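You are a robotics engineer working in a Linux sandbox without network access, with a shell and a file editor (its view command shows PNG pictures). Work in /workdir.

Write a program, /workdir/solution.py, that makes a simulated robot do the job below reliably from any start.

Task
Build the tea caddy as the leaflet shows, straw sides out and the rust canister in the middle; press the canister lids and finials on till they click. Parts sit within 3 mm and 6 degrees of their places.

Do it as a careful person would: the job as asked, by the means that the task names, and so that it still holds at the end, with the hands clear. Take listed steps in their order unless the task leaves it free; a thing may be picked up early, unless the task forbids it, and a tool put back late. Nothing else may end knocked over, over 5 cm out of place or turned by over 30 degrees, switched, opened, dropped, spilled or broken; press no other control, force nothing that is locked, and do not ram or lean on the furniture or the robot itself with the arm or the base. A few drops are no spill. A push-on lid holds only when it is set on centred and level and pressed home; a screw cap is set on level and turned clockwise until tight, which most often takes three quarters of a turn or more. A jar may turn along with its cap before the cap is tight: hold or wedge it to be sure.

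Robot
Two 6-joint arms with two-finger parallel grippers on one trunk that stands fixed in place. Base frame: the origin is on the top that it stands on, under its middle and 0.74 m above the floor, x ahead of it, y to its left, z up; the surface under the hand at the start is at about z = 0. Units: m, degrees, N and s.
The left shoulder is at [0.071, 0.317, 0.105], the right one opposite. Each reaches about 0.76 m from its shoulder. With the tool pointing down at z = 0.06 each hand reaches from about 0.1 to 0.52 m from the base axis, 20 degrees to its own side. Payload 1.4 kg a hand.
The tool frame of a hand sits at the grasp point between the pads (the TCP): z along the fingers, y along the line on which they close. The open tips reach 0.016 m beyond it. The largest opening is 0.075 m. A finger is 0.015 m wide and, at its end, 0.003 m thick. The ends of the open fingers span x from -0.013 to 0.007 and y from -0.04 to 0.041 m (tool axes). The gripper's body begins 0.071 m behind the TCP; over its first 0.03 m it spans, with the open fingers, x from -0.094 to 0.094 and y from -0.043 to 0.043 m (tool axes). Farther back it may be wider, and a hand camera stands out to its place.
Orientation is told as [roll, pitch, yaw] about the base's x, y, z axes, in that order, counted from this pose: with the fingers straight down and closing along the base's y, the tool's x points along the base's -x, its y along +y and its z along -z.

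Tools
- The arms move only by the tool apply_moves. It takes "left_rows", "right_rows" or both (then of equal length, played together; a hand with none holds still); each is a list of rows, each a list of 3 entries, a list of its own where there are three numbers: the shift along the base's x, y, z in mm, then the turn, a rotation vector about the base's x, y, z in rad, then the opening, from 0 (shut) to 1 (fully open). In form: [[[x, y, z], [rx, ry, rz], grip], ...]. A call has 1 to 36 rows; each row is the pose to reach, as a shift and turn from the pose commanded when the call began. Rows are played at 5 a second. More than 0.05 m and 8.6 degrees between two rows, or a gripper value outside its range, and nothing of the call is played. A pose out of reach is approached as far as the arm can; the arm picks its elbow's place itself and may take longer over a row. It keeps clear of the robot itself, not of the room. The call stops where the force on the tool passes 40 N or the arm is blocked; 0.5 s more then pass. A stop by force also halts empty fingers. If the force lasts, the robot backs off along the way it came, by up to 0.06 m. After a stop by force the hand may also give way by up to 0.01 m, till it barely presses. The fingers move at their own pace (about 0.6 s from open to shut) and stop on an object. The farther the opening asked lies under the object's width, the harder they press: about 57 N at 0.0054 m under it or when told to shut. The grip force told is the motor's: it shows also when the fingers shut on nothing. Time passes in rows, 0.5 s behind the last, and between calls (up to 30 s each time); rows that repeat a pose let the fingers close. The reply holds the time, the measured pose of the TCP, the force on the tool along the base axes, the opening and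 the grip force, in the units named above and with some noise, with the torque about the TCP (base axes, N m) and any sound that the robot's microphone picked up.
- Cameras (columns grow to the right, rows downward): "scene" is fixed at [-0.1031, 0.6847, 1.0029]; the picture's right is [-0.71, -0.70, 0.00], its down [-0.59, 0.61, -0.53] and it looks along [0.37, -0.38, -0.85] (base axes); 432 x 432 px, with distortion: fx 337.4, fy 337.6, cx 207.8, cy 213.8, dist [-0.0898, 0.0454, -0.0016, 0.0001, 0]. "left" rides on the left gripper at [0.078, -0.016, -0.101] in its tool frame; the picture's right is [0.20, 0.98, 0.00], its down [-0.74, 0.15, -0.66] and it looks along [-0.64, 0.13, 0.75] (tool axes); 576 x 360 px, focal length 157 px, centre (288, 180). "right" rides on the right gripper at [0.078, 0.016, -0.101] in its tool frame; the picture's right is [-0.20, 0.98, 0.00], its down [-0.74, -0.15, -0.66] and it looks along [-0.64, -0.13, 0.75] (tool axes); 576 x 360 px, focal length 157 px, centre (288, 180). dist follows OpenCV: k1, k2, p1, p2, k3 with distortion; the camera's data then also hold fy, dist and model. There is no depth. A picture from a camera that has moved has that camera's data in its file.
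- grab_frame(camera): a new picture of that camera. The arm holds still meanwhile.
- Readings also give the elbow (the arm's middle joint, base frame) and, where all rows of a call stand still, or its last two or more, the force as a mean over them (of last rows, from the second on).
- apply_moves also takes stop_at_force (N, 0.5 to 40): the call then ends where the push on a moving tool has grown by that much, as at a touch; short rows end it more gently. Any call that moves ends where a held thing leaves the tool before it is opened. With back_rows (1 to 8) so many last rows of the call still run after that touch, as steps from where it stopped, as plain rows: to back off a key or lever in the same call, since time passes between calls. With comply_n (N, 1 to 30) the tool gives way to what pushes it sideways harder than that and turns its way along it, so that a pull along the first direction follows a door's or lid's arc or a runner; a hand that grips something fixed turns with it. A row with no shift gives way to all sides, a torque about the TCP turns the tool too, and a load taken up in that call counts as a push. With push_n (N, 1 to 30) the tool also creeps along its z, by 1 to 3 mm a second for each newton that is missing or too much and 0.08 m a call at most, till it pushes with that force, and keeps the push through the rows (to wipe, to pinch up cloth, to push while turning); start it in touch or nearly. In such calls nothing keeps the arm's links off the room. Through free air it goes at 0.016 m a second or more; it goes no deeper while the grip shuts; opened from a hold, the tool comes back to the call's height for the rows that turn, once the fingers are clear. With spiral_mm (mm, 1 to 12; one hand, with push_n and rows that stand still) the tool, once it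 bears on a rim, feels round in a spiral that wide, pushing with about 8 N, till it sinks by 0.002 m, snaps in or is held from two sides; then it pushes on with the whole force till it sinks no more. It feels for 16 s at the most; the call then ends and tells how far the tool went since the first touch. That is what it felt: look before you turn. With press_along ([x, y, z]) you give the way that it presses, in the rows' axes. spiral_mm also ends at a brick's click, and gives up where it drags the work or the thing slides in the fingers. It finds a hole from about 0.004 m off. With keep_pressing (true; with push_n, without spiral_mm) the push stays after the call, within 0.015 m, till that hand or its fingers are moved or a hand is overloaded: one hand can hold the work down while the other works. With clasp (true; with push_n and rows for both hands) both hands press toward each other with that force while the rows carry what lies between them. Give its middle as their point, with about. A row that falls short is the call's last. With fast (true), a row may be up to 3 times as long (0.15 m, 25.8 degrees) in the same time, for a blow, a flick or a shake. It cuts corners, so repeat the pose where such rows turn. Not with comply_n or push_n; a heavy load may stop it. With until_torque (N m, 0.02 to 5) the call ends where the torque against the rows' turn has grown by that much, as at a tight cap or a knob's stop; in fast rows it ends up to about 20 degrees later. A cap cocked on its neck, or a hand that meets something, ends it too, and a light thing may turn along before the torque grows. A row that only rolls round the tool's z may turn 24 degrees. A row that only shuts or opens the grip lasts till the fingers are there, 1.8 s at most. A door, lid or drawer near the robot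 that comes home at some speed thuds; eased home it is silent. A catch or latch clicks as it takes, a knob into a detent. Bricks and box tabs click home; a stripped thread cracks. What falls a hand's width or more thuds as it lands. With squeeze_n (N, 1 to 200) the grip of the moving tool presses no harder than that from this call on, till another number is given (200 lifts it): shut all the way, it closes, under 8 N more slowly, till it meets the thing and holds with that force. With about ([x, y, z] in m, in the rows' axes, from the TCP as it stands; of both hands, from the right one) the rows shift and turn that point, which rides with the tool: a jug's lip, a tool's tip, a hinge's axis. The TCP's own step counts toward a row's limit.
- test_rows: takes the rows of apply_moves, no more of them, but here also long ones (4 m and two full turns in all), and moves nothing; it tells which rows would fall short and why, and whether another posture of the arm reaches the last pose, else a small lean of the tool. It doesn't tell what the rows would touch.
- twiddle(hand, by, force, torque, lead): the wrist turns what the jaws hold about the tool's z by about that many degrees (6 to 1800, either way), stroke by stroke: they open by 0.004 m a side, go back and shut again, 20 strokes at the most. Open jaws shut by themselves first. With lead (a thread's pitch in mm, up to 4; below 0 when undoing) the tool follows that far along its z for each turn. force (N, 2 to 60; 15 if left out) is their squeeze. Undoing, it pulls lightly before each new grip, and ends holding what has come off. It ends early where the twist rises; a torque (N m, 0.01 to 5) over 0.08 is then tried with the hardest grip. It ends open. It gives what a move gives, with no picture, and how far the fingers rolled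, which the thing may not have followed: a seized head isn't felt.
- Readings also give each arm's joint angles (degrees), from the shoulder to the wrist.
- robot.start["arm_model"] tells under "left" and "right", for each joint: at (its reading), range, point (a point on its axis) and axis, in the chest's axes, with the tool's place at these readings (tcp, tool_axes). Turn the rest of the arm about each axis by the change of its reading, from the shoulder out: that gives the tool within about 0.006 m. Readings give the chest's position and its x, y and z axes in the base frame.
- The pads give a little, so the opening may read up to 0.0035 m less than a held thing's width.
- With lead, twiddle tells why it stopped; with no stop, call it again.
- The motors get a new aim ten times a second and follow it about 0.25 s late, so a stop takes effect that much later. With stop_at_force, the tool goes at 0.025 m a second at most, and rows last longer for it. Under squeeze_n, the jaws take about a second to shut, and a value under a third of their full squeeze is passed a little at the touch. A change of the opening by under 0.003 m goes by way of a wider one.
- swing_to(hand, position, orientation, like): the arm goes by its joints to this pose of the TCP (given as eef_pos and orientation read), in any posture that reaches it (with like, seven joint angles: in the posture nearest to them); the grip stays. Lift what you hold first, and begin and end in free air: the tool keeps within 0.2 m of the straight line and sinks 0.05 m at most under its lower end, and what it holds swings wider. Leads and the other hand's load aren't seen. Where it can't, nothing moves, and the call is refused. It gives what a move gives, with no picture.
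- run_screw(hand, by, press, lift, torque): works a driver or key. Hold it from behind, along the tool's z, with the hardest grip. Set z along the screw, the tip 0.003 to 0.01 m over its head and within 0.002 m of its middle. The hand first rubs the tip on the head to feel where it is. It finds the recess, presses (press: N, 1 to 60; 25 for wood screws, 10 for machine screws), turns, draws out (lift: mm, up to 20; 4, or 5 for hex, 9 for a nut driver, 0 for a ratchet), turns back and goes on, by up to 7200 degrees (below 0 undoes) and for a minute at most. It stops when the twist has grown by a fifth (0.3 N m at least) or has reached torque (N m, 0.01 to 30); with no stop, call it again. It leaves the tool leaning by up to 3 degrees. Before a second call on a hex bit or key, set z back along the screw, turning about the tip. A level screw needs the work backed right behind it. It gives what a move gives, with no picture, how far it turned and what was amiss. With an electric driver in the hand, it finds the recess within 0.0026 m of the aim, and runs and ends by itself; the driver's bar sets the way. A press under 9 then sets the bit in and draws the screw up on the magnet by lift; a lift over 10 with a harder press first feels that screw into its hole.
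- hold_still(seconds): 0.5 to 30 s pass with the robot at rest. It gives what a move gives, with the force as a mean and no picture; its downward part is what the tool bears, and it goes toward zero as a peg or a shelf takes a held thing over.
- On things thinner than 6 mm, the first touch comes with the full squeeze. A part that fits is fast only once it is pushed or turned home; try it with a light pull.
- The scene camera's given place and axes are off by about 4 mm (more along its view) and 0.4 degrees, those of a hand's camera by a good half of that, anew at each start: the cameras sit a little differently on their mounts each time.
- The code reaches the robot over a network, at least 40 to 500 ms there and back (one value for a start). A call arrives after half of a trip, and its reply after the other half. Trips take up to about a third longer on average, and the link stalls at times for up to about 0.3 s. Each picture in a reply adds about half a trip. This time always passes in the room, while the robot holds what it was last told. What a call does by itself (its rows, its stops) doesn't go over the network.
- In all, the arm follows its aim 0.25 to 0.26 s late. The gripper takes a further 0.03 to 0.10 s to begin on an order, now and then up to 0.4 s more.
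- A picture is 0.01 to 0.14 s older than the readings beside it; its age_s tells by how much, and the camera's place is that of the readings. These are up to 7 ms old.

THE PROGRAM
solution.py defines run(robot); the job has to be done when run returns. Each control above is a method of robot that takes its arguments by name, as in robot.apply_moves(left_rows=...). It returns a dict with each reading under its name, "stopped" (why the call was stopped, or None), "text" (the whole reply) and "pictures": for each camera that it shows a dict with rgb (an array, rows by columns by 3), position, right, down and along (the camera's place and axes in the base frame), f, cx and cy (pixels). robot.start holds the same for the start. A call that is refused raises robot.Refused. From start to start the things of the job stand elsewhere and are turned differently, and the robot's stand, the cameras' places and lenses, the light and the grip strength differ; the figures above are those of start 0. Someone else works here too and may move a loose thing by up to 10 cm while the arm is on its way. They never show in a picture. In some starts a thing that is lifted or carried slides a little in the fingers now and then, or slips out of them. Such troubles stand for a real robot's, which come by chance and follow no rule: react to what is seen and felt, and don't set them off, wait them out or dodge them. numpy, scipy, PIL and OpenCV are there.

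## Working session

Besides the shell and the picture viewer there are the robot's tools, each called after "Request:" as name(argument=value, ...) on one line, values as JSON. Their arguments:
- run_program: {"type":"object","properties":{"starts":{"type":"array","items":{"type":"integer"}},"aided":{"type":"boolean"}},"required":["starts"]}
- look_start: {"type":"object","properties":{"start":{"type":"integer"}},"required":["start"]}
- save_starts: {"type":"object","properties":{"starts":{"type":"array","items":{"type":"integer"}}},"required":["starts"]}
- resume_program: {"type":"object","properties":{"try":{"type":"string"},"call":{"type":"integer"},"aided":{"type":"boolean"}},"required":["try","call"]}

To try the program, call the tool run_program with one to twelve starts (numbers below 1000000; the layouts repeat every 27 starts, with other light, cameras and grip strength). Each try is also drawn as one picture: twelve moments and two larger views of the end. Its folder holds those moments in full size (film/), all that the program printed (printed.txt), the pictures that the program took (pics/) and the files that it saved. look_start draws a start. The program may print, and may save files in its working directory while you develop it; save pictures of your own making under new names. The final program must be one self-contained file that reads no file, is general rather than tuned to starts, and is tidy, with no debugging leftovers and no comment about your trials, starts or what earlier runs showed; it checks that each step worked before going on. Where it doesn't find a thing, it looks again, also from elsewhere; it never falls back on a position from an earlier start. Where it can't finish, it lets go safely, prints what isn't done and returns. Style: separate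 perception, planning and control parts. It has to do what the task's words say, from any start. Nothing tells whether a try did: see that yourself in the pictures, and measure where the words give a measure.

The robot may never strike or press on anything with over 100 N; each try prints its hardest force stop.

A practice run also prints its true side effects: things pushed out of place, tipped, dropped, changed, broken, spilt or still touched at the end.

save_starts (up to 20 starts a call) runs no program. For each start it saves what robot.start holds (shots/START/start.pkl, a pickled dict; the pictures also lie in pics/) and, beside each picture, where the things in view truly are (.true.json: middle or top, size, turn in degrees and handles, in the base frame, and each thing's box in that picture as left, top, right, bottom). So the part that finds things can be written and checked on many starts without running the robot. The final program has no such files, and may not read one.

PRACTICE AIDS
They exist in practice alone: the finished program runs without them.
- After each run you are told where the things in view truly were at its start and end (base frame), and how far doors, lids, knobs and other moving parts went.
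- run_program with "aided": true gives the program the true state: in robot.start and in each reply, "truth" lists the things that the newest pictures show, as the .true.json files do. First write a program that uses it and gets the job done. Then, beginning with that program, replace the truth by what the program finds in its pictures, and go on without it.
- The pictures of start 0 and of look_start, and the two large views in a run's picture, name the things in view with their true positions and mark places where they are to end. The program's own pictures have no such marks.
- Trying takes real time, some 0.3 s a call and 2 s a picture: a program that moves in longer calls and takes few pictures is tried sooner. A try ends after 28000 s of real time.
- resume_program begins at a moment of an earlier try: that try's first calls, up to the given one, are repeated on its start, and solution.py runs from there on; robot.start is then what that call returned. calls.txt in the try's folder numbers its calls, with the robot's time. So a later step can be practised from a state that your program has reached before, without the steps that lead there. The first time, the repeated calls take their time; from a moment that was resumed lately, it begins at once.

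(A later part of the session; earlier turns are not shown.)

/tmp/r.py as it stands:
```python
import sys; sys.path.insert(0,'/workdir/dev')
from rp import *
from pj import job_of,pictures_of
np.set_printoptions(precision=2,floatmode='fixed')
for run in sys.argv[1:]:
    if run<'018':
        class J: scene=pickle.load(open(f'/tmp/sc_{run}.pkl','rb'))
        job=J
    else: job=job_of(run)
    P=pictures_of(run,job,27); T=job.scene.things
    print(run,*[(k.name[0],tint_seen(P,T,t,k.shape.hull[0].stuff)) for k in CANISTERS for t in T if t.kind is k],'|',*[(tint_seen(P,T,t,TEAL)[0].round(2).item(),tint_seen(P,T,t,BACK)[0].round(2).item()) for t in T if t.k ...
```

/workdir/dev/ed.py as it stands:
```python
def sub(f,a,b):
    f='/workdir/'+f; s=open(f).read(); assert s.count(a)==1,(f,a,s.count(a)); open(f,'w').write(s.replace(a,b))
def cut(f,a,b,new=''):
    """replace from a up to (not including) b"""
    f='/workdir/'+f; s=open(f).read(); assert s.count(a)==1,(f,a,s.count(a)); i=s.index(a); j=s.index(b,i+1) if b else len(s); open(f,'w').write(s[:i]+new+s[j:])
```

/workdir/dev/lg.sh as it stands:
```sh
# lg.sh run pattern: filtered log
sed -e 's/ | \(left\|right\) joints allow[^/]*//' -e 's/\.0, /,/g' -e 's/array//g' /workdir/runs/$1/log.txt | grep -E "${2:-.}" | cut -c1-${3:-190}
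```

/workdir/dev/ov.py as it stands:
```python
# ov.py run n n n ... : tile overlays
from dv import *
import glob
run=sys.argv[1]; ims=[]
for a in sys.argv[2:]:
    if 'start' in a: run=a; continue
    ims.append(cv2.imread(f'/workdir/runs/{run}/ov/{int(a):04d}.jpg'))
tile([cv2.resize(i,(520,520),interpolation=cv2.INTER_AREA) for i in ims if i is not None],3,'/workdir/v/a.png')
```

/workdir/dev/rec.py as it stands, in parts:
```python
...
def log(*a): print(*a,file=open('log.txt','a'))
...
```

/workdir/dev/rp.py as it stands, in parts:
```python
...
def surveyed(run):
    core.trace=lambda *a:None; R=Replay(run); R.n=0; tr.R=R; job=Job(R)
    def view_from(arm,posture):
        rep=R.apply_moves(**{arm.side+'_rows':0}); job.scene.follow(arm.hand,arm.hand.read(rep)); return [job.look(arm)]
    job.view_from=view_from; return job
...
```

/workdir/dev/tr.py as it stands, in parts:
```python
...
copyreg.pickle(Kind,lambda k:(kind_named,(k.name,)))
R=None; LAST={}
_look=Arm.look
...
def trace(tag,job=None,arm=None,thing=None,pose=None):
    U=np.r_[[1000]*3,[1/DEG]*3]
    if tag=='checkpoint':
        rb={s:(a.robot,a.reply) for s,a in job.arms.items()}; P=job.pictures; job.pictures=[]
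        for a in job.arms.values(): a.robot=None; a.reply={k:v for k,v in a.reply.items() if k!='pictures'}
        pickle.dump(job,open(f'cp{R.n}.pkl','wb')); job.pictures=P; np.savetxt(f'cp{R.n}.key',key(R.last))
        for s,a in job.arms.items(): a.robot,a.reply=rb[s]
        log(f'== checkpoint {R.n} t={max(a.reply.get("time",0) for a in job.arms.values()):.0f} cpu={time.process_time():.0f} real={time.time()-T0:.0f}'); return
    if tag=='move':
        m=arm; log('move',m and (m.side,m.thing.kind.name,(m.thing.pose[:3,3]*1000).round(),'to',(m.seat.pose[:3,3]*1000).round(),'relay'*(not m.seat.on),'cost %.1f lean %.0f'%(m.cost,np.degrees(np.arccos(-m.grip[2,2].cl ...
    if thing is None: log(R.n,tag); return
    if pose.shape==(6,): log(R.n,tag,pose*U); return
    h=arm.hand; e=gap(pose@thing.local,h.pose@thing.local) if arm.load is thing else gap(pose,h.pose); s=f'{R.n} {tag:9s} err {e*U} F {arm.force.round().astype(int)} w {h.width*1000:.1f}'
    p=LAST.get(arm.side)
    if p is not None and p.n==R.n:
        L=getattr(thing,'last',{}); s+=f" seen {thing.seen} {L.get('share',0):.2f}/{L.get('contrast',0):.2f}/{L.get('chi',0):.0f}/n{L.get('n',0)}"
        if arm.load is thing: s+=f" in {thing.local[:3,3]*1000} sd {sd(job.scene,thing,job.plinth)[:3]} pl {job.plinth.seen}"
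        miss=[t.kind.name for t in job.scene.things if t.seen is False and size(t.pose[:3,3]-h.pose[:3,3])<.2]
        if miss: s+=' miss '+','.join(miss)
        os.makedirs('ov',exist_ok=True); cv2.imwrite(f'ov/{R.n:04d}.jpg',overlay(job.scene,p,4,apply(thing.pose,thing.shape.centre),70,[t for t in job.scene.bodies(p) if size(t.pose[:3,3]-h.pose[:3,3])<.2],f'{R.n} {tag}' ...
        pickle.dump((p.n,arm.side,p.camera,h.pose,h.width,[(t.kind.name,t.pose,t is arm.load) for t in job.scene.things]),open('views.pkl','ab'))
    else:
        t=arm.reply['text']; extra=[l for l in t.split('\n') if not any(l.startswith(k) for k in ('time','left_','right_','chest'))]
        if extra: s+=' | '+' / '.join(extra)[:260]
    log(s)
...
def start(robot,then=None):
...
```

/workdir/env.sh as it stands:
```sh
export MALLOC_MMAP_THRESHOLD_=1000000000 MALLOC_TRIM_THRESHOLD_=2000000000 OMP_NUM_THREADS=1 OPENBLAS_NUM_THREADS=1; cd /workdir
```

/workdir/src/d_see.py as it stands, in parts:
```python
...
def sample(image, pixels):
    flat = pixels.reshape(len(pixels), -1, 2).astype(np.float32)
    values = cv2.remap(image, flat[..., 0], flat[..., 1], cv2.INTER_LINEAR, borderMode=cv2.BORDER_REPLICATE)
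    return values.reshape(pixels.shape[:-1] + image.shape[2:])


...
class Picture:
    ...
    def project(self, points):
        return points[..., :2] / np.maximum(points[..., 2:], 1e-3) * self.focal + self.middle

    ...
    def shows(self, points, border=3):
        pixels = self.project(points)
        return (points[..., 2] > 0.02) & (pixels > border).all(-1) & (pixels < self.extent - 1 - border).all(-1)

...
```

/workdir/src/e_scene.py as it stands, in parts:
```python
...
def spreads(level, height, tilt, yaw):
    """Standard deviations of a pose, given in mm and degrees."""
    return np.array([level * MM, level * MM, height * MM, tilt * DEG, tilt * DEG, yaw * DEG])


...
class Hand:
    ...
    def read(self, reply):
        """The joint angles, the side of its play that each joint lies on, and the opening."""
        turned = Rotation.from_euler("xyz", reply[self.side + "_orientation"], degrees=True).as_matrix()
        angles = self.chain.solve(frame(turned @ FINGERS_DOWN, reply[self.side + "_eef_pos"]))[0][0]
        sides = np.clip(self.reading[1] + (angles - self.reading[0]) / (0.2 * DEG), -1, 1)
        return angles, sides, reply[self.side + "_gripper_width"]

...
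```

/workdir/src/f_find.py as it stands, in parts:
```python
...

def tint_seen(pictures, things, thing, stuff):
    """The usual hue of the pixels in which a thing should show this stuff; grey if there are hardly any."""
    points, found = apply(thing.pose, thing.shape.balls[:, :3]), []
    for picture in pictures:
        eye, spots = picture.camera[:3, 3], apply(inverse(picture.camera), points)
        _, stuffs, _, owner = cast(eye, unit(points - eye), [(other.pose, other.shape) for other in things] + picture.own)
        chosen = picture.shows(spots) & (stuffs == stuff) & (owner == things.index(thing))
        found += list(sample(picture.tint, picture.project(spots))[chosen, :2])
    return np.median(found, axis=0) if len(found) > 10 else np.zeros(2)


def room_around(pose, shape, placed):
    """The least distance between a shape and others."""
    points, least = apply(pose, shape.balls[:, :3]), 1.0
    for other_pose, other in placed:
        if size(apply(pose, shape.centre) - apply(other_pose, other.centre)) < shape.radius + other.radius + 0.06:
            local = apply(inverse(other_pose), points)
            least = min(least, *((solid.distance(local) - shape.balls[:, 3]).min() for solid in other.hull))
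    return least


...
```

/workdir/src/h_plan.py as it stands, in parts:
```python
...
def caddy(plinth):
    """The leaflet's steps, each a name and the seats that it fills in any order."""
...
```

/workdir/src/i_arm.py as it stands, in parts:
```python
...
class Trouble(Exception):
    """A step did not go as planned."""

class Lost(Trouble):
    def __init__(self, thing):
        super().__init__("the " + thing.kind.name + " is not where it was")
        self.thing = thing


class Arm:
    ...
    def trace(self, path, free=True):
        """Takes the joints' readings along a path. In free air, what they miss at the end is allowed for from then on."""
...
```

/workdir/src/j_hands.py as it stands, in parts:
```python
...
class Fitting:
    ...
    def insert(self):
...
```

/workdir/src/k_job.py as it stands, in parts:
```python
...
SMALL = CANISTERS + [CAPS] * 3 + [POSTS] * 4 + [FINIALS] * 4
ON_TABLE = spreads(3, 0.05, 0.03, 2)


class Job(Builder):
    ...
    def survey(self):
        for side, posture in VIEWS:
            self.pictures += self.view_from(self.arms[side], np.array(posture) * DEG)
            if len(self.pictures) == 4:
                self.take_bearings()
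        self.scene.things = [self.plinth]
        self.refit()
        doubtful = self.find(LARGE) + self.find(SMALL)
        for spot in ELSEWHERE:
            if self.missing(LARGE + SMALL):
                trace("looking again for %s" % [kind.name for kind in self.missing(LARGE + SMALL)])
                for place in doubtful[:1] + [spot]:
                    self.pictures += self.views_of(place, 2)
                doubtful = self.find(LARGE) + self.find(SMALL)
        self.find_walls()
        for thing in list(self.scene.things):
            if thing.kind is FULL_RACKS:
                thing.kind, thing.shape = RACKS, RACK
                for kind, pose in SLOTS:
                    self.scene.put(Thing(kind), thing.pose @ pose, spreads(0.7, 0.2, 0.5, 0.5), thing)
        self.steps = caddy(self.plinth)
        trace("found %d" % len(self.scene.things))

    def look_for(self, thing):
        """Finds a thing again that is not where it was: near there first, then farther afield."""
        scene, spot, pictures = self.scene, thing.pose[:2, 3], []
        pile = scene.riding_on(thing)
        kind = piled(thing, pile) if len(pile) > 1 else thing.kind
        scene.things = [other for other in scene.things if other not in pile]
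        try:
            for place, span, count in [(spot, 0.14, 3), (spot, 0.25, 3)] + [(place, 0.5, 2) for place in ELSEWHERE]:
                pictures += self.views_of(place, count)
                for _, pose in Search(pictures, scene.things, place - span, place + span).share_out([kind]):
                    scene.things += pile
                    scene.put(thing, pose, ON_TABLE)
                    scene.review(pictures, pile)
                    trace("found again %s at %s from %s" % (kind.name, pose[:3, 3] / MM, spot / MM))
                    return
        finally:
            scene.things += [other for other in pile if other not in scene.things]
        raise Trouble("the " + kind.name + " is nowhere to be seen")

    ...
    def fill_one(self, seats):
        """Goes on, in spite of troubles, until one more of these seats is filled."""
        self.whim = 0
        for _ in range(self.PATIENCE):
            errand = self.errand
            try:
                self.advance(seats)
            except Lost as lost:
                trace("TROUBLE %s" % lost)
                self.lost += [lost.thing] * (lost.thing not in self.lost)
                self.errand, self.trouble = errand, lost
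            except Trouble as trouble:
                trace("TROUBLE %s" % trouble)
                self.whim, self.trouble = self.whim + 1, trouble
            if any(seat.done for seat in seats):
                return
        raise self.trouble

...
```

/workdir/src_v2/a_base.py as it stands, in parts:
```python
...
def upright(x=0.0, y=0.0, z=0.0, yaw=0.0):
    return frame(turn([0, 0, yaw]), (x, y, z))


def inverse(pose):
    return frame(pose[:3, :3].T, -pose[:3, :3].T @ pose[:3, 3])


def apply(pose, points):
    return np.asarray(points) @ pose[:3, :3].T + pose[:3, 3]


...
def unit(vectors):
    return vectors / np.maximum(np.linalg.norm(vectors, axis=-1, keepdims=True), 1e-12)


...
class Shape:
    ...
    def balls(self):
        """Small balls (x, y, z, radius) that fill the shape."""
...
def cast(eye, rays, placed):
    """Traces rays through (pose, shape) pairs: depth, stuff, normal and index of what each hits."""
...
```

```bash
. /workdir/env.sh; cd /workdir/dev; python - <<'E'
from ed import *
cut('src/f_find.py','def tint_seen(','def room_around(','''def share_seen(pictures, things, thing, part, stuff):
    """How much of the part of a thing that should be of one stuff looks like another, from 0 to 1."""
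    points, found = apply(thing.pose, thing.shape.balls[:, :3]), []
    for picture in pictures:
        eye, spots = picture.camera[:3, 3], apply(inverse(picture.camera), points)
        _, stuffs, _, owner = cast(eye, unit(points - eye), [(other.pose, other.shape) for other in things] + picture.own)
        chosen = picture.shows(spots) & (stuffs == part) & (owner == things.index(thing))
        found += list(sample(picture.tint, picture.project(spots))[chosen, :2] @ unit(TINTS[stuff, :2]))
    return np.sum(found) / (len(found) + 10)


''')
cut('src/f_find.py','def share_seen(','def room_around(','''def share_seen(pictures, things, thing, part, stuff):
    """What share of the part of a thing that should be of one stuff has the hue of another."""
    points, found = apply(thing.pose, thing.shape.balls[:, :3]), []
    for picture in pictures:
        eye, spots = picture.camera[:3, 3], apply(inverse(picture.camera), points)
        _, stuffs, _, owner = cast(eye, unit(points - eye), [(other.pose, other.shape) for other in things] + picture.own)
        chosen = picture.shows(spots) & (stuffs == part) & (owner == things.index(thing))
        tints = sample(picture.tint, picture.project(spots))[chosen, :2]
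        found += list(tints @ unit(TINTS[stuff, :2]) > 0.94 * np.hypot(np.linalg.norm(tints, axis=1), 0.04))
    return sum(found) / (len(found) + 20)


''')
E
python - <<'E'
s=open('/tmp/r.py').read(); s=s[:s.index('    print(run')]+'''    print(run,*[k.name[0]+':'+','.join('%.2f'%share_seen(P,T,t,k.shape.hull[0].stuff,x) for x in (TEAL,RUST,GOLD)) for k in CANISTERS for t in T if t.kind is k],'|',*['%.2f/%.2f'%(share_seen(P,T,t,TEAL,TEAL),share_seen(P,T,t,BACK,TEAL)) for t in T if t.kind in PANELS.values()])
'''; open('/tmp/r.py','w').write(s)
E
python /tmp/r.py 018_start18 018_start20 018_start23 018_start12 017_start8 008_start0 008_start5 008_start9 013_start1 013_start3
```

```text
018_start18 t:0.83,0.00,0.02 r:0.00,0.89,0.02 g:0.00,0.00,0.93 | 0.12/0.00 0.07/0.00 0.27/0.00 0.23/0.00
018_start20 t:0.88,0.00,0.00 r:0.00,0.89,0.03 g:0.00,0.00,0.94 | 0.43/0.00 0.21/0.00 0.44/0.00 0.42/0.00
018_start23 t:0.84,0.00,0.00 r:0.00,0.92,0.01 g:0.00,0.00,0.93 | 0.21/0.00 0.08/0.00 0.18/0.00 0.19/0.00
018_start12 t:0.73,0.00,0.04 r:0.00,0.92,0.01 g:0.00,0.00,0.93 | 0.25/0.00 0.10/0.00 0.32/0.00 0.36/0.00
017_start8 t:0.80,0.00,0.02 r:0.00,0.87,0.04 g:0.00,0.00,0.92 | 0.34/0.00 0.18/0.00 0.35/0.00 0.40/0.00
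008_start0 t:0.70,0.00,0.04 r:0.00,0.90,0.03 g:0.00,0.00,0.92 | 0.24/0.00 0.14/0.00 0.31/0.00 0.26/0.00
008_start5 t:0.77,0.00,0.02 r:0.00,0.87,0.03 g:0.00,0.00,0.92 | 0.30/0.00 0.05/0.00 0.40/0.00 0.28/0.00
008_start9 t:0.76,0.00,0.04 r:0.00,0.91,0.02 g:0.00,0.00,0.92 | 0.37/0.00 0.09/0.00 0.21/0.00 0.21/0.00
013_start1 t:0.80,0.00,0.02 r:0.00,0.86,0.05 g:0.00,0.00,0.92 | 0.31/0.00 0.10/0.00 0.36/0.00 0.33/0.00
013_start3 t:0.73,0.00,0.02 r:0.00,0.92,0.01 g:0.00,0.01,0.91 | 0.25/0.00 0.08/0.00 0.26/0.00 0.27/0.00
```

```bash
. /workdir/env.sh; cd /workdir/dev; python - <<'E'
from ed import *
J='src/k_job.py'
sub(J,'''        self.steps = caddy(self.plinth)
''','''        self.read_colours()
        self.steps = caddy(self.plinth)
''')
sub(J,'''    def look_for(self''','''    def read_colours(self):
        """Tells the canisters apart, and each panel's straw side from its back, by hue alone."""
        share = functools.cache(functools.partial(share_seen, self.pictures, self.scene.things))
        canisters = [thing for thing in self.scene.things if thing.kind in CANISTERS]
        kinds = max(itertools.permutations(CANISTERS), key=lambda kinds: sum(
            share(thing, thing.shape.hull[0].stuff, kind.shape.hull[0].stuff) for thing, kind in zip(canisters, kinds)))
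        for thing, kind in zip(canisters, kinds):
            trace("recoloured" * (thing.kind is not kind))
            thing.kind, thing.shape = kind, kind.shape
        for thing in self.scene.things:
            if thing.kind in PANELS.values() and share(thing, BACK, TEAL) > share(thing, TEAL, TEAL) + 0.04:
                trace("flipped")
                self.scene.put(thing, thing.pose @ upright(yaw=np.pi), IN_RACK, thing.parent)

    def look_for(self''')
sub(J,'thing.pose @ pose, spreads(0.7, 0.2, 0.5, 0.5), thing)','thing.pose @ pose, IN_RACK, thing)')
sub(J,'''ON_TABLE = spreads(3, 0.05, 0.03, 2)
''','''ON_TABLE = spreads(3, 0.05, 0.03, 2)
IN_RACK = spreads(0.7, 0.2, 0.5, 0.5)
''')
sub(J,'raise Trouble("the " + kind.name + " is nowhere to be seen")','raise Hopeless("the " + kind.name + " is nowhere to be seen")')
sub(J,'''            except Lost as lost:
''','''            except Hopeless:
                raise
            except Lost as lost:
''')
sub('src/i_arm.py','''class Lost(Trouble):''','''class Hopeless(Trouble):
    """Trying again will not help."""


class Lost(Trouble):''')
sub('dev/tr.py',"""    if tag=='move':""","""    if not tag: return
    if tag.startswith('TROUBLE'):
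        COUNT.append(tag)
        if len(COUNT)>7 or time.time()-T0>2700: log(R.n,tag); raise Hopeless('dev guard')
    if tag=='move':""")
sub('dev/tr.py',"R=None; LAST={}","R=None; LAST={}; COUNT=[]")
E
cat > /workdir/solution.py <<'E'
import sys; sys.path.insert(0,'/workdir/dev'); import tr
def run(robot): tr.start(robot)
E
cat > /tmp/r.py <<'E'
import sys; sys.path.insert(0,'/workdir/dev')
from rp import *
job=surveyed('018_start23'); core.trace=lambda *a:print(a[0]); job.survey()
E
python /tmp/r.py; cat > st.py <<'E'
# st.py run... : one line per run: per move (kind:pecks) and troubles
import sys,re
for run in sys.argv[1:]:
    L=open(f'/workdir/runs/{run}/log.txt').read().split('\n'); out=[]; cur=None
    for l in L:
        if l.startswith('move') and "'" in l:
            k=l.split("'"); cur=[k[1][0]+'.'+k[3].split()[-1][:4]+('~' if 'relay' in l else '')+re.search(r'lean (\d+)',l).group(1),0]; out.append(cur)
        elif cur and ' stuck ' in l: cur[1]+=1
        elif re.search('TROUBLE|found|slipped|shifted|skip|halted|looking|GAVE|Error|astray|recoloured|flipped|undone',l): out.append(['['+re.sub(r'\s+',' ',l)[:110]+']',0])
    cp=[l for l in L if l.startswith('==')]
    print(run,' '.join(a+(':%d'%b if b else '') for a,b in out),cp[-1] if cp else '','\n')
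E
```

```text
found 23
```

Request:
run_program(starts=[32,45,50,56])

```text
start 32: the program ran to its end; ended at 1444 s after 913 calls; force stops 0; side effects: none; picture: runs/019_start32/film.png
truly, at the start (base frame, m): caddy plinth middle [0.252, 0.211, 0.048], turned -11.0 degrees; teal tea canister middle [0.422, 0.485, 0.021], turned -99.0 degrees; rust tea canister middle [0.329, 0.62, 0.021], turned -10.0 degrees; golden tea canister middle [0.482, 0.417, 0.021], turned 8.0 degrees; grooved post middle [0.473, 0.659, 0.03], turned 111.0 degrees; grooved post middle [0.474, 0.243, 0.03], turned 161.0 degrees; grooved post middle [0.134, 0.422, 0.012], turned -52.0 degrees; grooved post middle [0.525, 0.626, 0.03], turned 56.0 degrees; short straw panel middle [0.216, 0.451, 0.035], turned -117.0 degrees; short straw panel middle [0.251, 0.432, 0.035], turned -117.0 degrees; long straw panel middle [0.287, 0.414, 0.035], turned -117.0 degrees; long straw panel middle [0.322, 0.395, 0.035], turned -117.0 degrees; caddy collar middle [0.223, -0.026, 0.005], turned -64.0 degrees; sunburst lid middle [0.45, -0.037, 0.016], turned -81.0 degrees; canister lid middle [0.465, -0.174, 0.006], turned 147.0 degrees; canister lid middle [0.578, -0.274, 0.006], turned -150.0 degrees
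truly, at the end (base frame, m): caddy plinth middle [0.294, 0.212, 0.048], turned -9.0 degrees; teal tea canister middle [0.341, 0.205, 0.039], turned -175.0 degrees; rust tea canister middle [0.294, 0.212, 0.039], turned -143.0 degrees; golden tea canister middle [0.247, 0.22, 0.039], turned -31.0 degrees; grooved post middle [0.365, 0.151, 0.048], turned 82.0 degrees; grooved post middle [0.38, 0.25, 0.048], turned 172.0 degrees; grooved post middle [0.336, 0.073, 0.012], turned -149.0 degrees; grooved post middle [0.207, 0.174, 0.048], turned -8.0 degrees; short straw panel middle [0.217, 0.45, 0.035], turned -117.0 degrees; short straw panel middle [0.251, 0.432, 0.035], turned -117.0 degrees; long straw panel middle [0.287, 0.414, 0.035], turned -117.0 degrees; long straw panel middle [0.322, 0.395, 0.035], turned -117.0 degrees; caddy collar middle [0.223, -0.026, 0.005], turned -64.0 degrees; sunburst lid middle [0.45, -0.037, 0.016], turned -81.0 degrees; canister lid middle [0.247, 0.22, 0.061], turned -176.0 degrees; canister lid middle [0.294, 0.212, 0.061], turned -53.0 degrees
undone ['posts', 'panels', 'collar', 'finials', 'sunburst lid']

start 45: the program ran to its end; ended at 455 s after 243 calls; force stops 0; side effects: none; picture: runs/019_start45/film.png
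truly, at the start (base frame, m): caddy plinth middle [0.362, 0.186, 0.048], turned -139.0 degrees; teal tea canister middle [0.736, 0.429, 0.021], turned -144.0 degrees; rust tea canister middle [0.694, 0.517, 0.021], turned -168.0 degrees; golden tea canister middle [0.653, 0.305, 0.021], turned 62.0 degrees; grooved post middle [0.621, 0.239, 0.03], turned 180.0 degrees; grooved post middle [0.609, 0.374, 0.03], turned 26.0 degrees; grooved post middle [0.396, 0.358, 0.03], turned 165.0 degrees; grooved post middle [0.262, 0.353, 0.03], turned 168.0 degrees; short straw panel middle [0.446, 0.497, 0.035], turned -149.0 degrees; short straw panel middle [0.467, 0.463, 0.035], turned -149.0 degrees; long straw panel middle [0.488, 0.429, 0.035], turned -149.0 degrees; long straw panel middle [0.509, 0.394, 0.035], turned -149.0 degrees; caddy collar middle [0.136, 0.094, 0.005], turned -130.0 degrees; sunburst lid middle [0.28, -0.046, 0.016], turned -131.0 degrees; canister lid middle [0.192, -0.242, 0.006], turned 170.0 degrees; canister lid middle [0.23, -0.169, 0.006], turned -165.0 degrees
truly, at the end (base frame, m): caddy plinth middle [0.362, 0.186, 0.048], turned -139.0 degrees; teal tea canister middle [0.327, 0.155, 0.039], turned 132.0 degrees; rust tea canister middle [0.362, 0.186, 0.039], turned -169.0 degrees; golden tea canister middle [0.398, 0.217, 0.039], turned 89.0 degrees; grooved post middle [0.621, 0.239, 0.03], turned 180.0 degrees; grooved post middle [0.335, 0.33, 0.03], turned 0.0 degrees; grooved post middle [0.396, 0.358, 0.03], turned 165.0 degrees; grooved post middle [0.262, 0.353, 0.03], turned 168.0 degrees; short straw panel middle [0.446, 0.497, 0.035], turned -149.0 degrees; short straw panel middle [0.467, 0.463, 0.035],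 turned -149.0 degrees; long straw panel middle [0.488, 0.429, 0.035], turned -149.0 degrees; long straw panel middle [0.509, 0.394, 0.035], turned -149.0 degrees; caddy collar middle [0.136, 0.094, 0.005], turned -130.0 degrees; sunburst lid middle [0.282, -0.076, 0.016], turned -130.0 degrees; canister lid middle [0.192, -0.242, 0.006], turned 170.0 degrees; canister lid middle [0.23, -0.169, 0.006], turned -165.0 degrees
undone ['canister lids', 'posts', 'panels', 'collar', 'finials', 'sunburst lid']

start 50: the program ran to its end; ended at 1340 s after 872 calls; force stops 0; side effects: none; picture: runs/019_start50/film.png
truly, at the start (base frame, m): caddy plinth middle [0.332, 0.185, 0.048], turned 6.0 degrees; teal tea canister middle [0.248, 0.732, 0.021], turned 81.0 degrees; rust tea canister middle [0.572, 0.626, 0.021], turned -125.0 degrees; golden tea canister middle [0.12, 0.574, 0.021], turned -87.0 degrees; grooved post middle [0.484, 0.579, 0.03], turned 125.0 degrees; grooved post middle [0.39, 0.385, 0.03], turned 149.0 degrees; grooved post middle [0.367, 0.445, 0.03], turned 46.0 degrees; short straw panel middle [0.183, 0.437, 0.035], turned -83.0 degrees; short straw panel middle [0.223, 0.442, 0.035], turned -83.0 degrees; long straw panel middle [0.263, 0.447, 0.035], turned -83.0 degrees; long straw panel middle [0.302, 0.452, 0.035], turned -83.0 degrees; caddy collar middle [0.262, -0.023, 0.005], turned -82.0 degrees; sunburst lid middle [0.431, -0.043, 0.016], turned -92.0 degrees; canister lid middle [0.192, -0.249, 0.006], turned -174.0 degrees; canister lid middle [0.286, -0.172, 0.006], turned 127.0 degrees; canister lid middle [0.59, -0.027, 0.006], turned -95.0 degrees
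truly, at the end (base frame, m): caddy plinth middle [0.357, 0.178, 0.048], turned 7.0 degrees; grooved post middle [0.271, 0.218, 0.048], turned 6.0 degrees; caddy collar middle [0.357, 0.178, 0.083], turned 7.0 degrees; sunburst lid middle [0.357, 0.179, 0.097], turned 8.0 degrees; brass finial middle [0.284, 0.119, 0.1], turned 23.0 degrees; brass finial middle [0.43, 0.238, 0.1], turned 42.0 degrees; brass finial middle [0.271, 0.218, 0.1], turned -20.0 degrees; brass finial middle [0.442, 0.139, 0.1], turned 63.0 degrees; panel rack middle [0.243, 0.444, 0.009], turned -82.0 degrees; thick pale wedge middle [0.295, -0.577, 0.009], turned 178.0 degrees; thin dark wedge middle [0.295, -0.647, 0.005], turned 2.0 degrees; thin dark wedge middle [0.295, -0.717, 0.005], turned -180.0 degrees; thick pale wedge middle [0.295, -0.785, 0.009], turned -2.0 degrees; thin dark wedge middle [0.46, -0.572, 0.005], turned 0.0 degrees; thick pale wedge middle [0.46, -0.645, 0.009], turned 178.0 degrees
undone []

start 56: the program ran to its end; ended at 1156 s after 571 calls; force stops 0; side effects: none; picture: runs/019_start56/film.png
truly, at the start (base frame, m): caddy plinth middle [0.224, 0.239, 0.048], turned -92.0 degrees; teal tea canister middle [0.319, 0.607, 0.021], turned 140.0 degrees; rust tea canister middle [0.424, 0.638, 0.021], turned 4.0 degrees; golden tea canister middle [0.544, 0.583, 0.021], turned 82.0 degrees; grooved post middle [0.283, 0.677, 0.03], turned 62.0 degrees; grooved post middle [0.506, 0.481, 0.03], turned -137.0 degrees; grooved post middle [0.434, 0.563, 0.03], turned 108.0 degrees; grooved post middle [0.499, 0.285, 0.03], turned -35.0 degrees; short straw panel middle [0.202, 0.408, 0.035], turned -67.0 degrees; short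 straw panel middle [0.239, 0.424, 0.035], turned -67.0 degrees; long straw panel middle [0.275, 0.44, 0.035], turned -67.0 degrees; long straw panel middle [0.312, 0.455, 0.035], turned -67.0 degrees; caddy collar middle [0.258, -0.034, 0.005], turned -120.0 degrees; sunburst lid middle [0.471, -0.024, 0.016], turned 50.0 degrees; canister lid middle [0.346, -0.23, 0.006], turned -23.0 degrees; canister lid middle [0.42, -0.19, 0.006], turned 77.0 degrees
truly, at the end (base frame, m): caddy plinth middle [0.224, 0.239, 0.048], turned -92.0 degrees; teal tea canister middle [0.221, 0.193, 0.039], turned 91.0 degrees; rust tea canister middle [0.223, 0.239, 0.039], turned -119.0 degrees; golden tea canister middle [0.226, 0.286, 0.039], turned -12.0 degrees; grooved post middle [0.277, 0.317, 0.048], turned -6.0 degrees; grooved post middle [0.177, 0.321, 0.048], turned -93.0 degrees; grooved post middle [0.27, 0.157, 0.048], turned 84.0 degrees; grooved post middle [0.171, 0.161, 0.048], turned -95.0 degrees; short straw panel middle [0.22, 0.16, 0.048], turned -1.0 degrees; short straw panel middle [0.227, 0.319, 0.048], turned 178.0 degrees; long straw panel middle [0.274, 0.237, 0.048], turned 88.0 degrees; long straw panel middle [0.175, 0.241, 0.048], turned -92.0 degrees; caddy collar middle [0.331, 0.3, 0.054], turned 132.0 degrees; sunburst lid middle [0.471, -0.024, 0.016], turned 50.0 degrees; canister lid middle [0.221, 0.193, 0.061], turned -25.0 degrees; canister lid middle [0.226, 0.286, 0.061], turned 63.0 degrees
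undone ['collar', 'finials', 'sunburst lid']
```

```bash
. /workdir/env.sh; cd /workdir; python dev/st.py 019_start32 019_start45 019_start50 019_start56
```

```text
019_start32 [26 found 23] l.cani0 l.cani0:28 [69 slipped? False] [69 slipped? True] [79 slipped? False] [79 slipped? False] [89 slipped? True] [99 slipped? False] [99 slipped? False] [109 slipped? False] [109 slipped? False] [119 slipped? False] [119 slipped? False] [129 slipped? False] [129 slipped? False] [139 slipped? False] [139 slipped? False] [139 shifted? plinth False] [139 shifted? plinth False] [139 TROUBLE the plinth is not where it was] [146 found again plinth at [252.2 211.2 0.5] from [248.1 210.9]] [148 slipped? False] [148 slipped? True] [153 slipped? False] [153 slipped? True] [163 slipped? False] [163 slipped? False] [173 slipped? False] [173 slipped? False] [183 slipped? True] [193 slipped? False] [193 slipped? False] [203 slipped? False] [203 slipped? False] [213 slipped? False] [213 slipped? False] [223 slipped? True] [243 slipped? False] [243 slipped? False] [253 slipped? False] [253 slipped? False] [273 slipped? False] [273 slipped? False] [273 shifted? plinth True] [283 slipped? False] [283 slipped? False] [293 slipped? False] [293 slipped? False] [293 shifted? plinth True] [303 slipped? False] [303 slipped? False] [313 slipped? False] [313 slipped? False] [313 shifted? plinth True] [323 slipped? False] [323 slipped? False] [333 slipped? False] [333 slipped? False] [333 shifted? plinth True] [343 slipped? False] [343 slipped? False] [353 slipped? False] [353 slipped? False] [353 shifted? plinth True] [360 TROUBLE the rust canister does not go in] [363 slipped? False] [363 slipped? False] l.cani10:21 [387 slipped? False] [387 slipped? False] [393 slipped? False] [393 slipped? False] [401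 slipped? False] [401 slipped? False] [414 slipped? False] [414 slipped? False] [420 slipped? False] [420 slipped? False] [433 slipped? False] [433 slipped? False] [460 slipped? False] [460 slipped? False] [488 slipped? False] [488 slipped? True] [498 slipped? False] [498 slipped? False] [508 slipped? False] [508 slipped? False] [518 slipped? False] [518 slipped? False] [528 slipped? False] [528 slipped? False] [538 slipped? False] [538 slipped? False] [545 TROUBLE the rust canister does not go in] [548 slipped? False] [548 slipped? True] l.cani5 l.cani5 [598 slipped? False] [598 slipped? False] r.lid~5 l.lid0:1 r.lid~15 l.lid0:1 r.lid~15 l.lid0 l.post5 l.post25 l.post30 [864 slipped? False] [864 slipped? False] l.post~90 [884 halted None , approached as far as the arm can: row 5 (row 5: the arm would meet the robot's body; short b] [886 halted None , approached as far as the arm can: row 1 (row 1: the arm would meet the robot's body; short b] [887 halted None , approached as far as the arm can: row 1 (row 1: the arm would meet the robot's body; short b] [888 halted None , approached as far as the arm can: row 1 (row 1: the arm would meet the robot's body; short b] [889 halted None , approached as far as the arm can: row 1 (row 1: the arm would meet the robot's body; short b] [891 halted None , approached as far as the arm can: row 1 (row 1: the arm would meet the robot's body; short b] r.post~45 [911 shifted? post False] [911 shifted? post False] [911 TROUBLE the post is not where it was] [GAVE UP dev guard] [undone ['posts', 'panels', 'collar', 'finials', 'sunburst lid']] == checkpoint 903 t=1387 cpu=318 real=3111 

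019_start45 [20 skip view no clear way for the right arm] [24 found 23] l.post~25 l.cani~50 [63 TROUBLE out of the left arm's reach] l.cani0 l.cani~50 [113 slipped? True] l.cani0 l.cani30:2 l.lid5 [189 halted None , approached as far as the arm can: row 3 (row 3: the arm would meet the robot's body; short b] [191 halted None , approached as far as the arm can: row 1 (row 1: the arm would meet the robot's body; short b] [192 halted None , approached as far as the arm can: row 1 (row 1: the arm would meet the robot's body; short b] [193 halted None , approached as far as the arm can: row 1 (row 1: the arm would meet the robot's body; short b] [194 halted None , approached as far as the arm can: row 1 (row 1: the arm would meet the robot's body; short b] [195 halted None , approached as far as the arm can: row 1 (row 1: the arm would meet the robot's body; short b] [195 TROUBLE the left arm was stopped] l.lid5 [195 TROUBLE no clear way for the left arm] l.lid15 [199 halted None , approached as far as the arm can: row 3 (row 3: the arm would meet the robot's body; short b] [201 halted None , approached as far as the arm can: row 1 (row 1: the arm would meet the robot's body; short b] [202 halted None , approached as far as the arm can: row 1 (row 1: the arm would meet the robot's body; short b] [203 halted None , approached as far as the arm can: row 1 (row 1: the arm would meet the robot's body; short b] [204 halted None , approached as far as the arm can: row 1 (row 1: the arm would meet the robot's body; short b] [205 halted None , approached as far as the arm can: row 1 (row 1: the arm would meet the robot's body; short b] [205 TROUBLE the left arm was stopped] l.lid5 [212 halted None , approached as far as the arm can: row 1 (row 1: the arm would meet the robot's body;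 short b] [212 TROUBLE the left arm was stopped] l.lid15 [213 halted None , approached as far as the arm can: row 14 (row 14: the arm can't take that pose from this pos] [213 TROUBLE the left arm was stopped on its way] l.lid5 [230 TROUBLE the canister lid is not where it was] [231 halted None , approached as far as the arm can: row 7 (row 7: joint 4 at its end (1 is at the shoulder); s] [239 found again canister lid at [ 222.0 -162.2 -0.5] from [ 221.9 -161.9]] r.lid25 [240 TROUBLE no clear way for the right arm] [GAVE UP dev guard] [undone ['canister lids', 'posts', 'panels', 'collar', 'finials', 'sunburst lid']] == checkpoint 239 t=443 cpu=151 real=893 

019_start50 [26 found 23] l.cani0 l.cani~35 l.cani0:21 [254 TROUBLE the rust canister does not go in] l.cani5 l.cani0 l.lid10 l.lid25 r.lid~35 l.lid0 l.post5 l.post5 l.post15 l.post~60 l.post10 [545 slipped? False] [545 slipped? False] [545 shifted? plinth False] [545 shifted? plinth False] [545 TROUBLE the plinth is not where it was] [552 found again plinth at [352.0 180.0 0.5] from [326.6 186.7]] [554 slipped? True] [554 TROUBLE the post is held so that it cannot be put in] l.post15 l.pane5 l.pane5 l.pane10 l.pane15 l.coll0 l.fini0 l.fini5 l.fini10 r.fini~15 l.fini10 l.lid20 [undone []] == checkpoint 870 t=1333 cpu=309 real=3006 

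019_start56 [26 recoloured] [26 recoloured] [26 found 23] l.cani0 [34 shifted? teal canister False] [34 shifted? teal canister False] [34 TROUBLE the teal canister is not where it was] [41 found again teal canister at [337.4 593.3 -0.3] from [337.4 593.0]] l.cani0 l.cani15 l.cani30 [96 shifted? golden canister False] [96 shifted? golden canister False] [96 TROUBLE the golden canister is not where it was] [103 found again golden canister at [511.0 602.8 0.1] from [561.3 563.2]] l.cani25 l.lid20 r.lid~0 l.lid0 r.lid~0 l.lid0 l.post10 l.post10 l.post10:2 l.post10 l.pane5 l.pane5:1 l.pane5 l.pane5 l.coll5 [528 shifted? plinth False] [528 shifted? plinth False] [528 TROUBLE the plinth is not where it was] [535 found again plinth at [231.3 227.4 0.7] from [231.1 227.5]] [540 shifted? plinth False] [540 shifted? plinth False] [540 TROUBLE the plinth is not where it was] [547 found again plinth at [231.7 228.4 0.0] from [231.0 227.5]] [549 shifted? plinth False] [549 shifted? plinth False] [549 TROUBLE the plinth is not where it was] [556 found again plinth at [231.8 228.1 0.0] from [231.0 227.0]] [558 shifted? plinth False] [558 shifted? plinth False] [558 TROUBLE the plinth is not where it was] [565 found again plinth at [231.4 227.2 0.2] from [231.1 227.5]] [567 shifted? plinth False] [567 shifted? plinth False] [567 TROUBLE the plinth is not where it was] [569 halted stopped in row 21 (left hand): the held thing left the tool; the commanded pose is now the measured] [569 TROUBLE the collar is not where it was] [GAVE UP dev guard] [undone ['collar', 'finials', 'sunburst lid']] == checkpoint 511 t=932 cpu=191 real=2020 
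```

```bash
. /workdir/env.sh; cd /workdir; bash dev/lg.sh 019_start32 . 200 | sed -n 20,62p; python dev/ov.py 019_start32 58 64 66 69 79 89 99 109 119 139 148 153
```

```text
54 above     err [0.0 0.0 0.0 0.0 0.0 0.0] F [ 1  1 -1] w 54.3 seen True 0.88/0.75/2/n135
56 take      err [ 0.5 -1.3  0.6  0.1 -0.1  0.0] F [-2 -2 -1] w 54.3 seen True 0.88/0.68/1/n137
58 take0     err [ 0.6  0.7  3.6  0.3 -0.3  0.0] F [-5 -5  0] w 54.3 seen True 0.77/0.43/1/n154
61 gripped   err [ 0.1  0.4  0.4 -0.3  0.2  0.0] F [2 2 2] w 39.2
64 lifted    err [0.0 0.0 0.0 0.0 0.0 0.0] F [-2 -1 -2] w 39.2 seen True 0.72/0.46/1/n160 in [-0.2 -0.0 28.2] sd [0.6 0.5 0.7] pl None
66 above     err [0.0 0.0 0.0 0.0 0.0 0.0] F [ 3 -1  0] w 39.2 seen True 0.69/0.55/0/n150 in [-0.3 -0.0 28.0] sd [0.4 0.3 0.5] pl True
69 slipped? False
69 slipped? True
69 entry     err [-5.8 -0.3  4.1  2.4  5.2 -0.3] F [ 1 -1  1] w 39.2 seen True 0.64/0.44/2/n115 in [ 6.3  0.4 24.7] sd [0.5 0.3 1.0] pl True
73 entry2    err [-1.1  0.7  0.7  0.1  0.1  0.1] F [ 1 -1  2] w 39.2
74 down 2.9  err [-1.0  0.4  3.2  0.0  0.1  0.0] F [ 1 -2 12] w 39.2
75 press 3   err [-0.8  0.8  6.5 -0.0  0.1  0.1] F [-2  0  3] w 39.2
76 stuck     err [-1.4  0.9  3.7  0.1  0.1  0.1] F [-2  0  3] w 39.2 seen False 0.27/0.28/0/n134 in [ 6.3  0.4 24.6] sd [0.6 0.3 0.9] pl True miss rust canister
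79 slipped? False
79 slipped? False
79 entry     err [-2.0  3.3 -0.1  0.4  0.3  0.4] F [-2  0  2] w 39.2 seen False 0.33/0.31/0/n129 in [ 6.3  0.4 24.6] sd [0.6 0.4 1.0] pl True miss rust canister
83 entry2    err [-1.3  1.8  1.2  0.3  0.1  0.2] F [-2  2  3] w 39.2
84 down 2.9  err [-1.0  1.4  3.6  0.4  0.1  0.0] F [-1  0 11] w 39.2
85 press 3   err [-0.8  1.7  6.9  0.4 -0.1  0.0] F [1 0 5] w 39.2
86 stuck     err [-0.7  2.6  3.9  0.5 -0.0  0.2] F [1 0 5] w 39.2 seen False 0.32/0.27/0/n128 in [ 6.3  0.4 24.6] sd [0.6 0.4 1.0] pl True miss rust canister
89 slipped? True
89 entry     err [-4.6 -0.6 -2.2  1.5  6.7 -0.7] F [ 1 -1  2] w 39.2 seen True 0.55/0.45/7/n129 in [11.0  0.5 26.3] sd [0.5 0.3 1.0] pl True
93 entry2    err [-2.9 -0.4 -1.4 -0.1  0.7  0.1] F [-2  0 -2] w 39.2
94 down 2.9  err [-2.8  0.2  0.4  0.0  0.7 -0.3] F [-5  2  6] w 39.2
95 press 3   err [-3.2  0.2  3.4  0.0  0.8 -0.2] F [-2  0  3] w 39.2
96 stuck     err [-3.4 -0.2  0.9 -0.1 -0.0 -0.3] F [-2  0  3] w 39.2 seen True 0.61/0.43/2/n129 in [10.5  0.6 26.0] sd [0.5 0.2 0.8] pl True
99 slipped? False
99 slipped? False
99 entry     err [-1.4  4.7 -1.8  1.4  0.2  0.3] F [-2  1 -1] w 39.2 seen False 0.38/0.32/1/n122 in [10.6  0.6 25.9] sd [0.4 0.3 0.8] pl True miss rust canister
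103 entry2    err [-1.7  1.6 -0.7  0.4  0.5  0.1] F [2 0 1] w 39.2
104 down 2.9  err [-2.5  0.2  0.2  0.1  0.6  0.1] F [-3  1  8] w 39.2
105 press 3   err [-2.6  0.3  3.4  0.2  0.5  0.1] F [-1  0  3] w 39.2
106 stuck     err [-2.7  0.5  0.7  0.3  0.7 -0.1] F [-1  0  3] w 39.2 seen True 0.60/0.48/1/n125 in [10.8  0.6 26.0] sd [0.4 0.2 0.7] pl True
109 slipped? False
109 slipped? False
109 entry     err [-4.1 -4.3 -1.5 -0.9  1.0 -1.0] F [-2  0  0] w 39.2 seen False 0.30/0.31/1/n132 in [10.8  0.6 26.0] sd [0.4 0.2 0.7] pl True miss rust canister
113 entry2    err [-2.5 -0.3 -0.5 -0.1  0.5 -0.1] F [-4  0  1] w 39.2
114 down 2.9  err [-2.6  0.6  0.3  0.1  0.5 -0.1] F [-3  0  7] w 39.2
115 press 3   err [-2.5  1.5  3.3  0.3  0.4 -0.1] F [-1  0  0] w 39.2
116 stuck     err [-3.0  0.7  0.6  0.1  0.3 -0.2] F [-1  0  0] w 39.2 seen True 0.64/0.46/0/n128 in [10.7  0.5 26.0] sd [0.4 0.2 0.6] pl True
119 slipped? False
119 slipped? False
119 entry     err [-0.7  8.3 -0.9  1.9  0.2  1.1] F [-4  2  0] w 39.2 seen False 0.37/0.31/1/n125 in [10.7  0.5 25.9] sd [0.4 0.2 0.7] pl True miss rust canister[ WARN:0@0.931] global loadsave.cpp:275 findDecoder imread_('/workdir/runs/019_start32/ov/0139.jpg'): can't open/read file: check file path/integrity
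```

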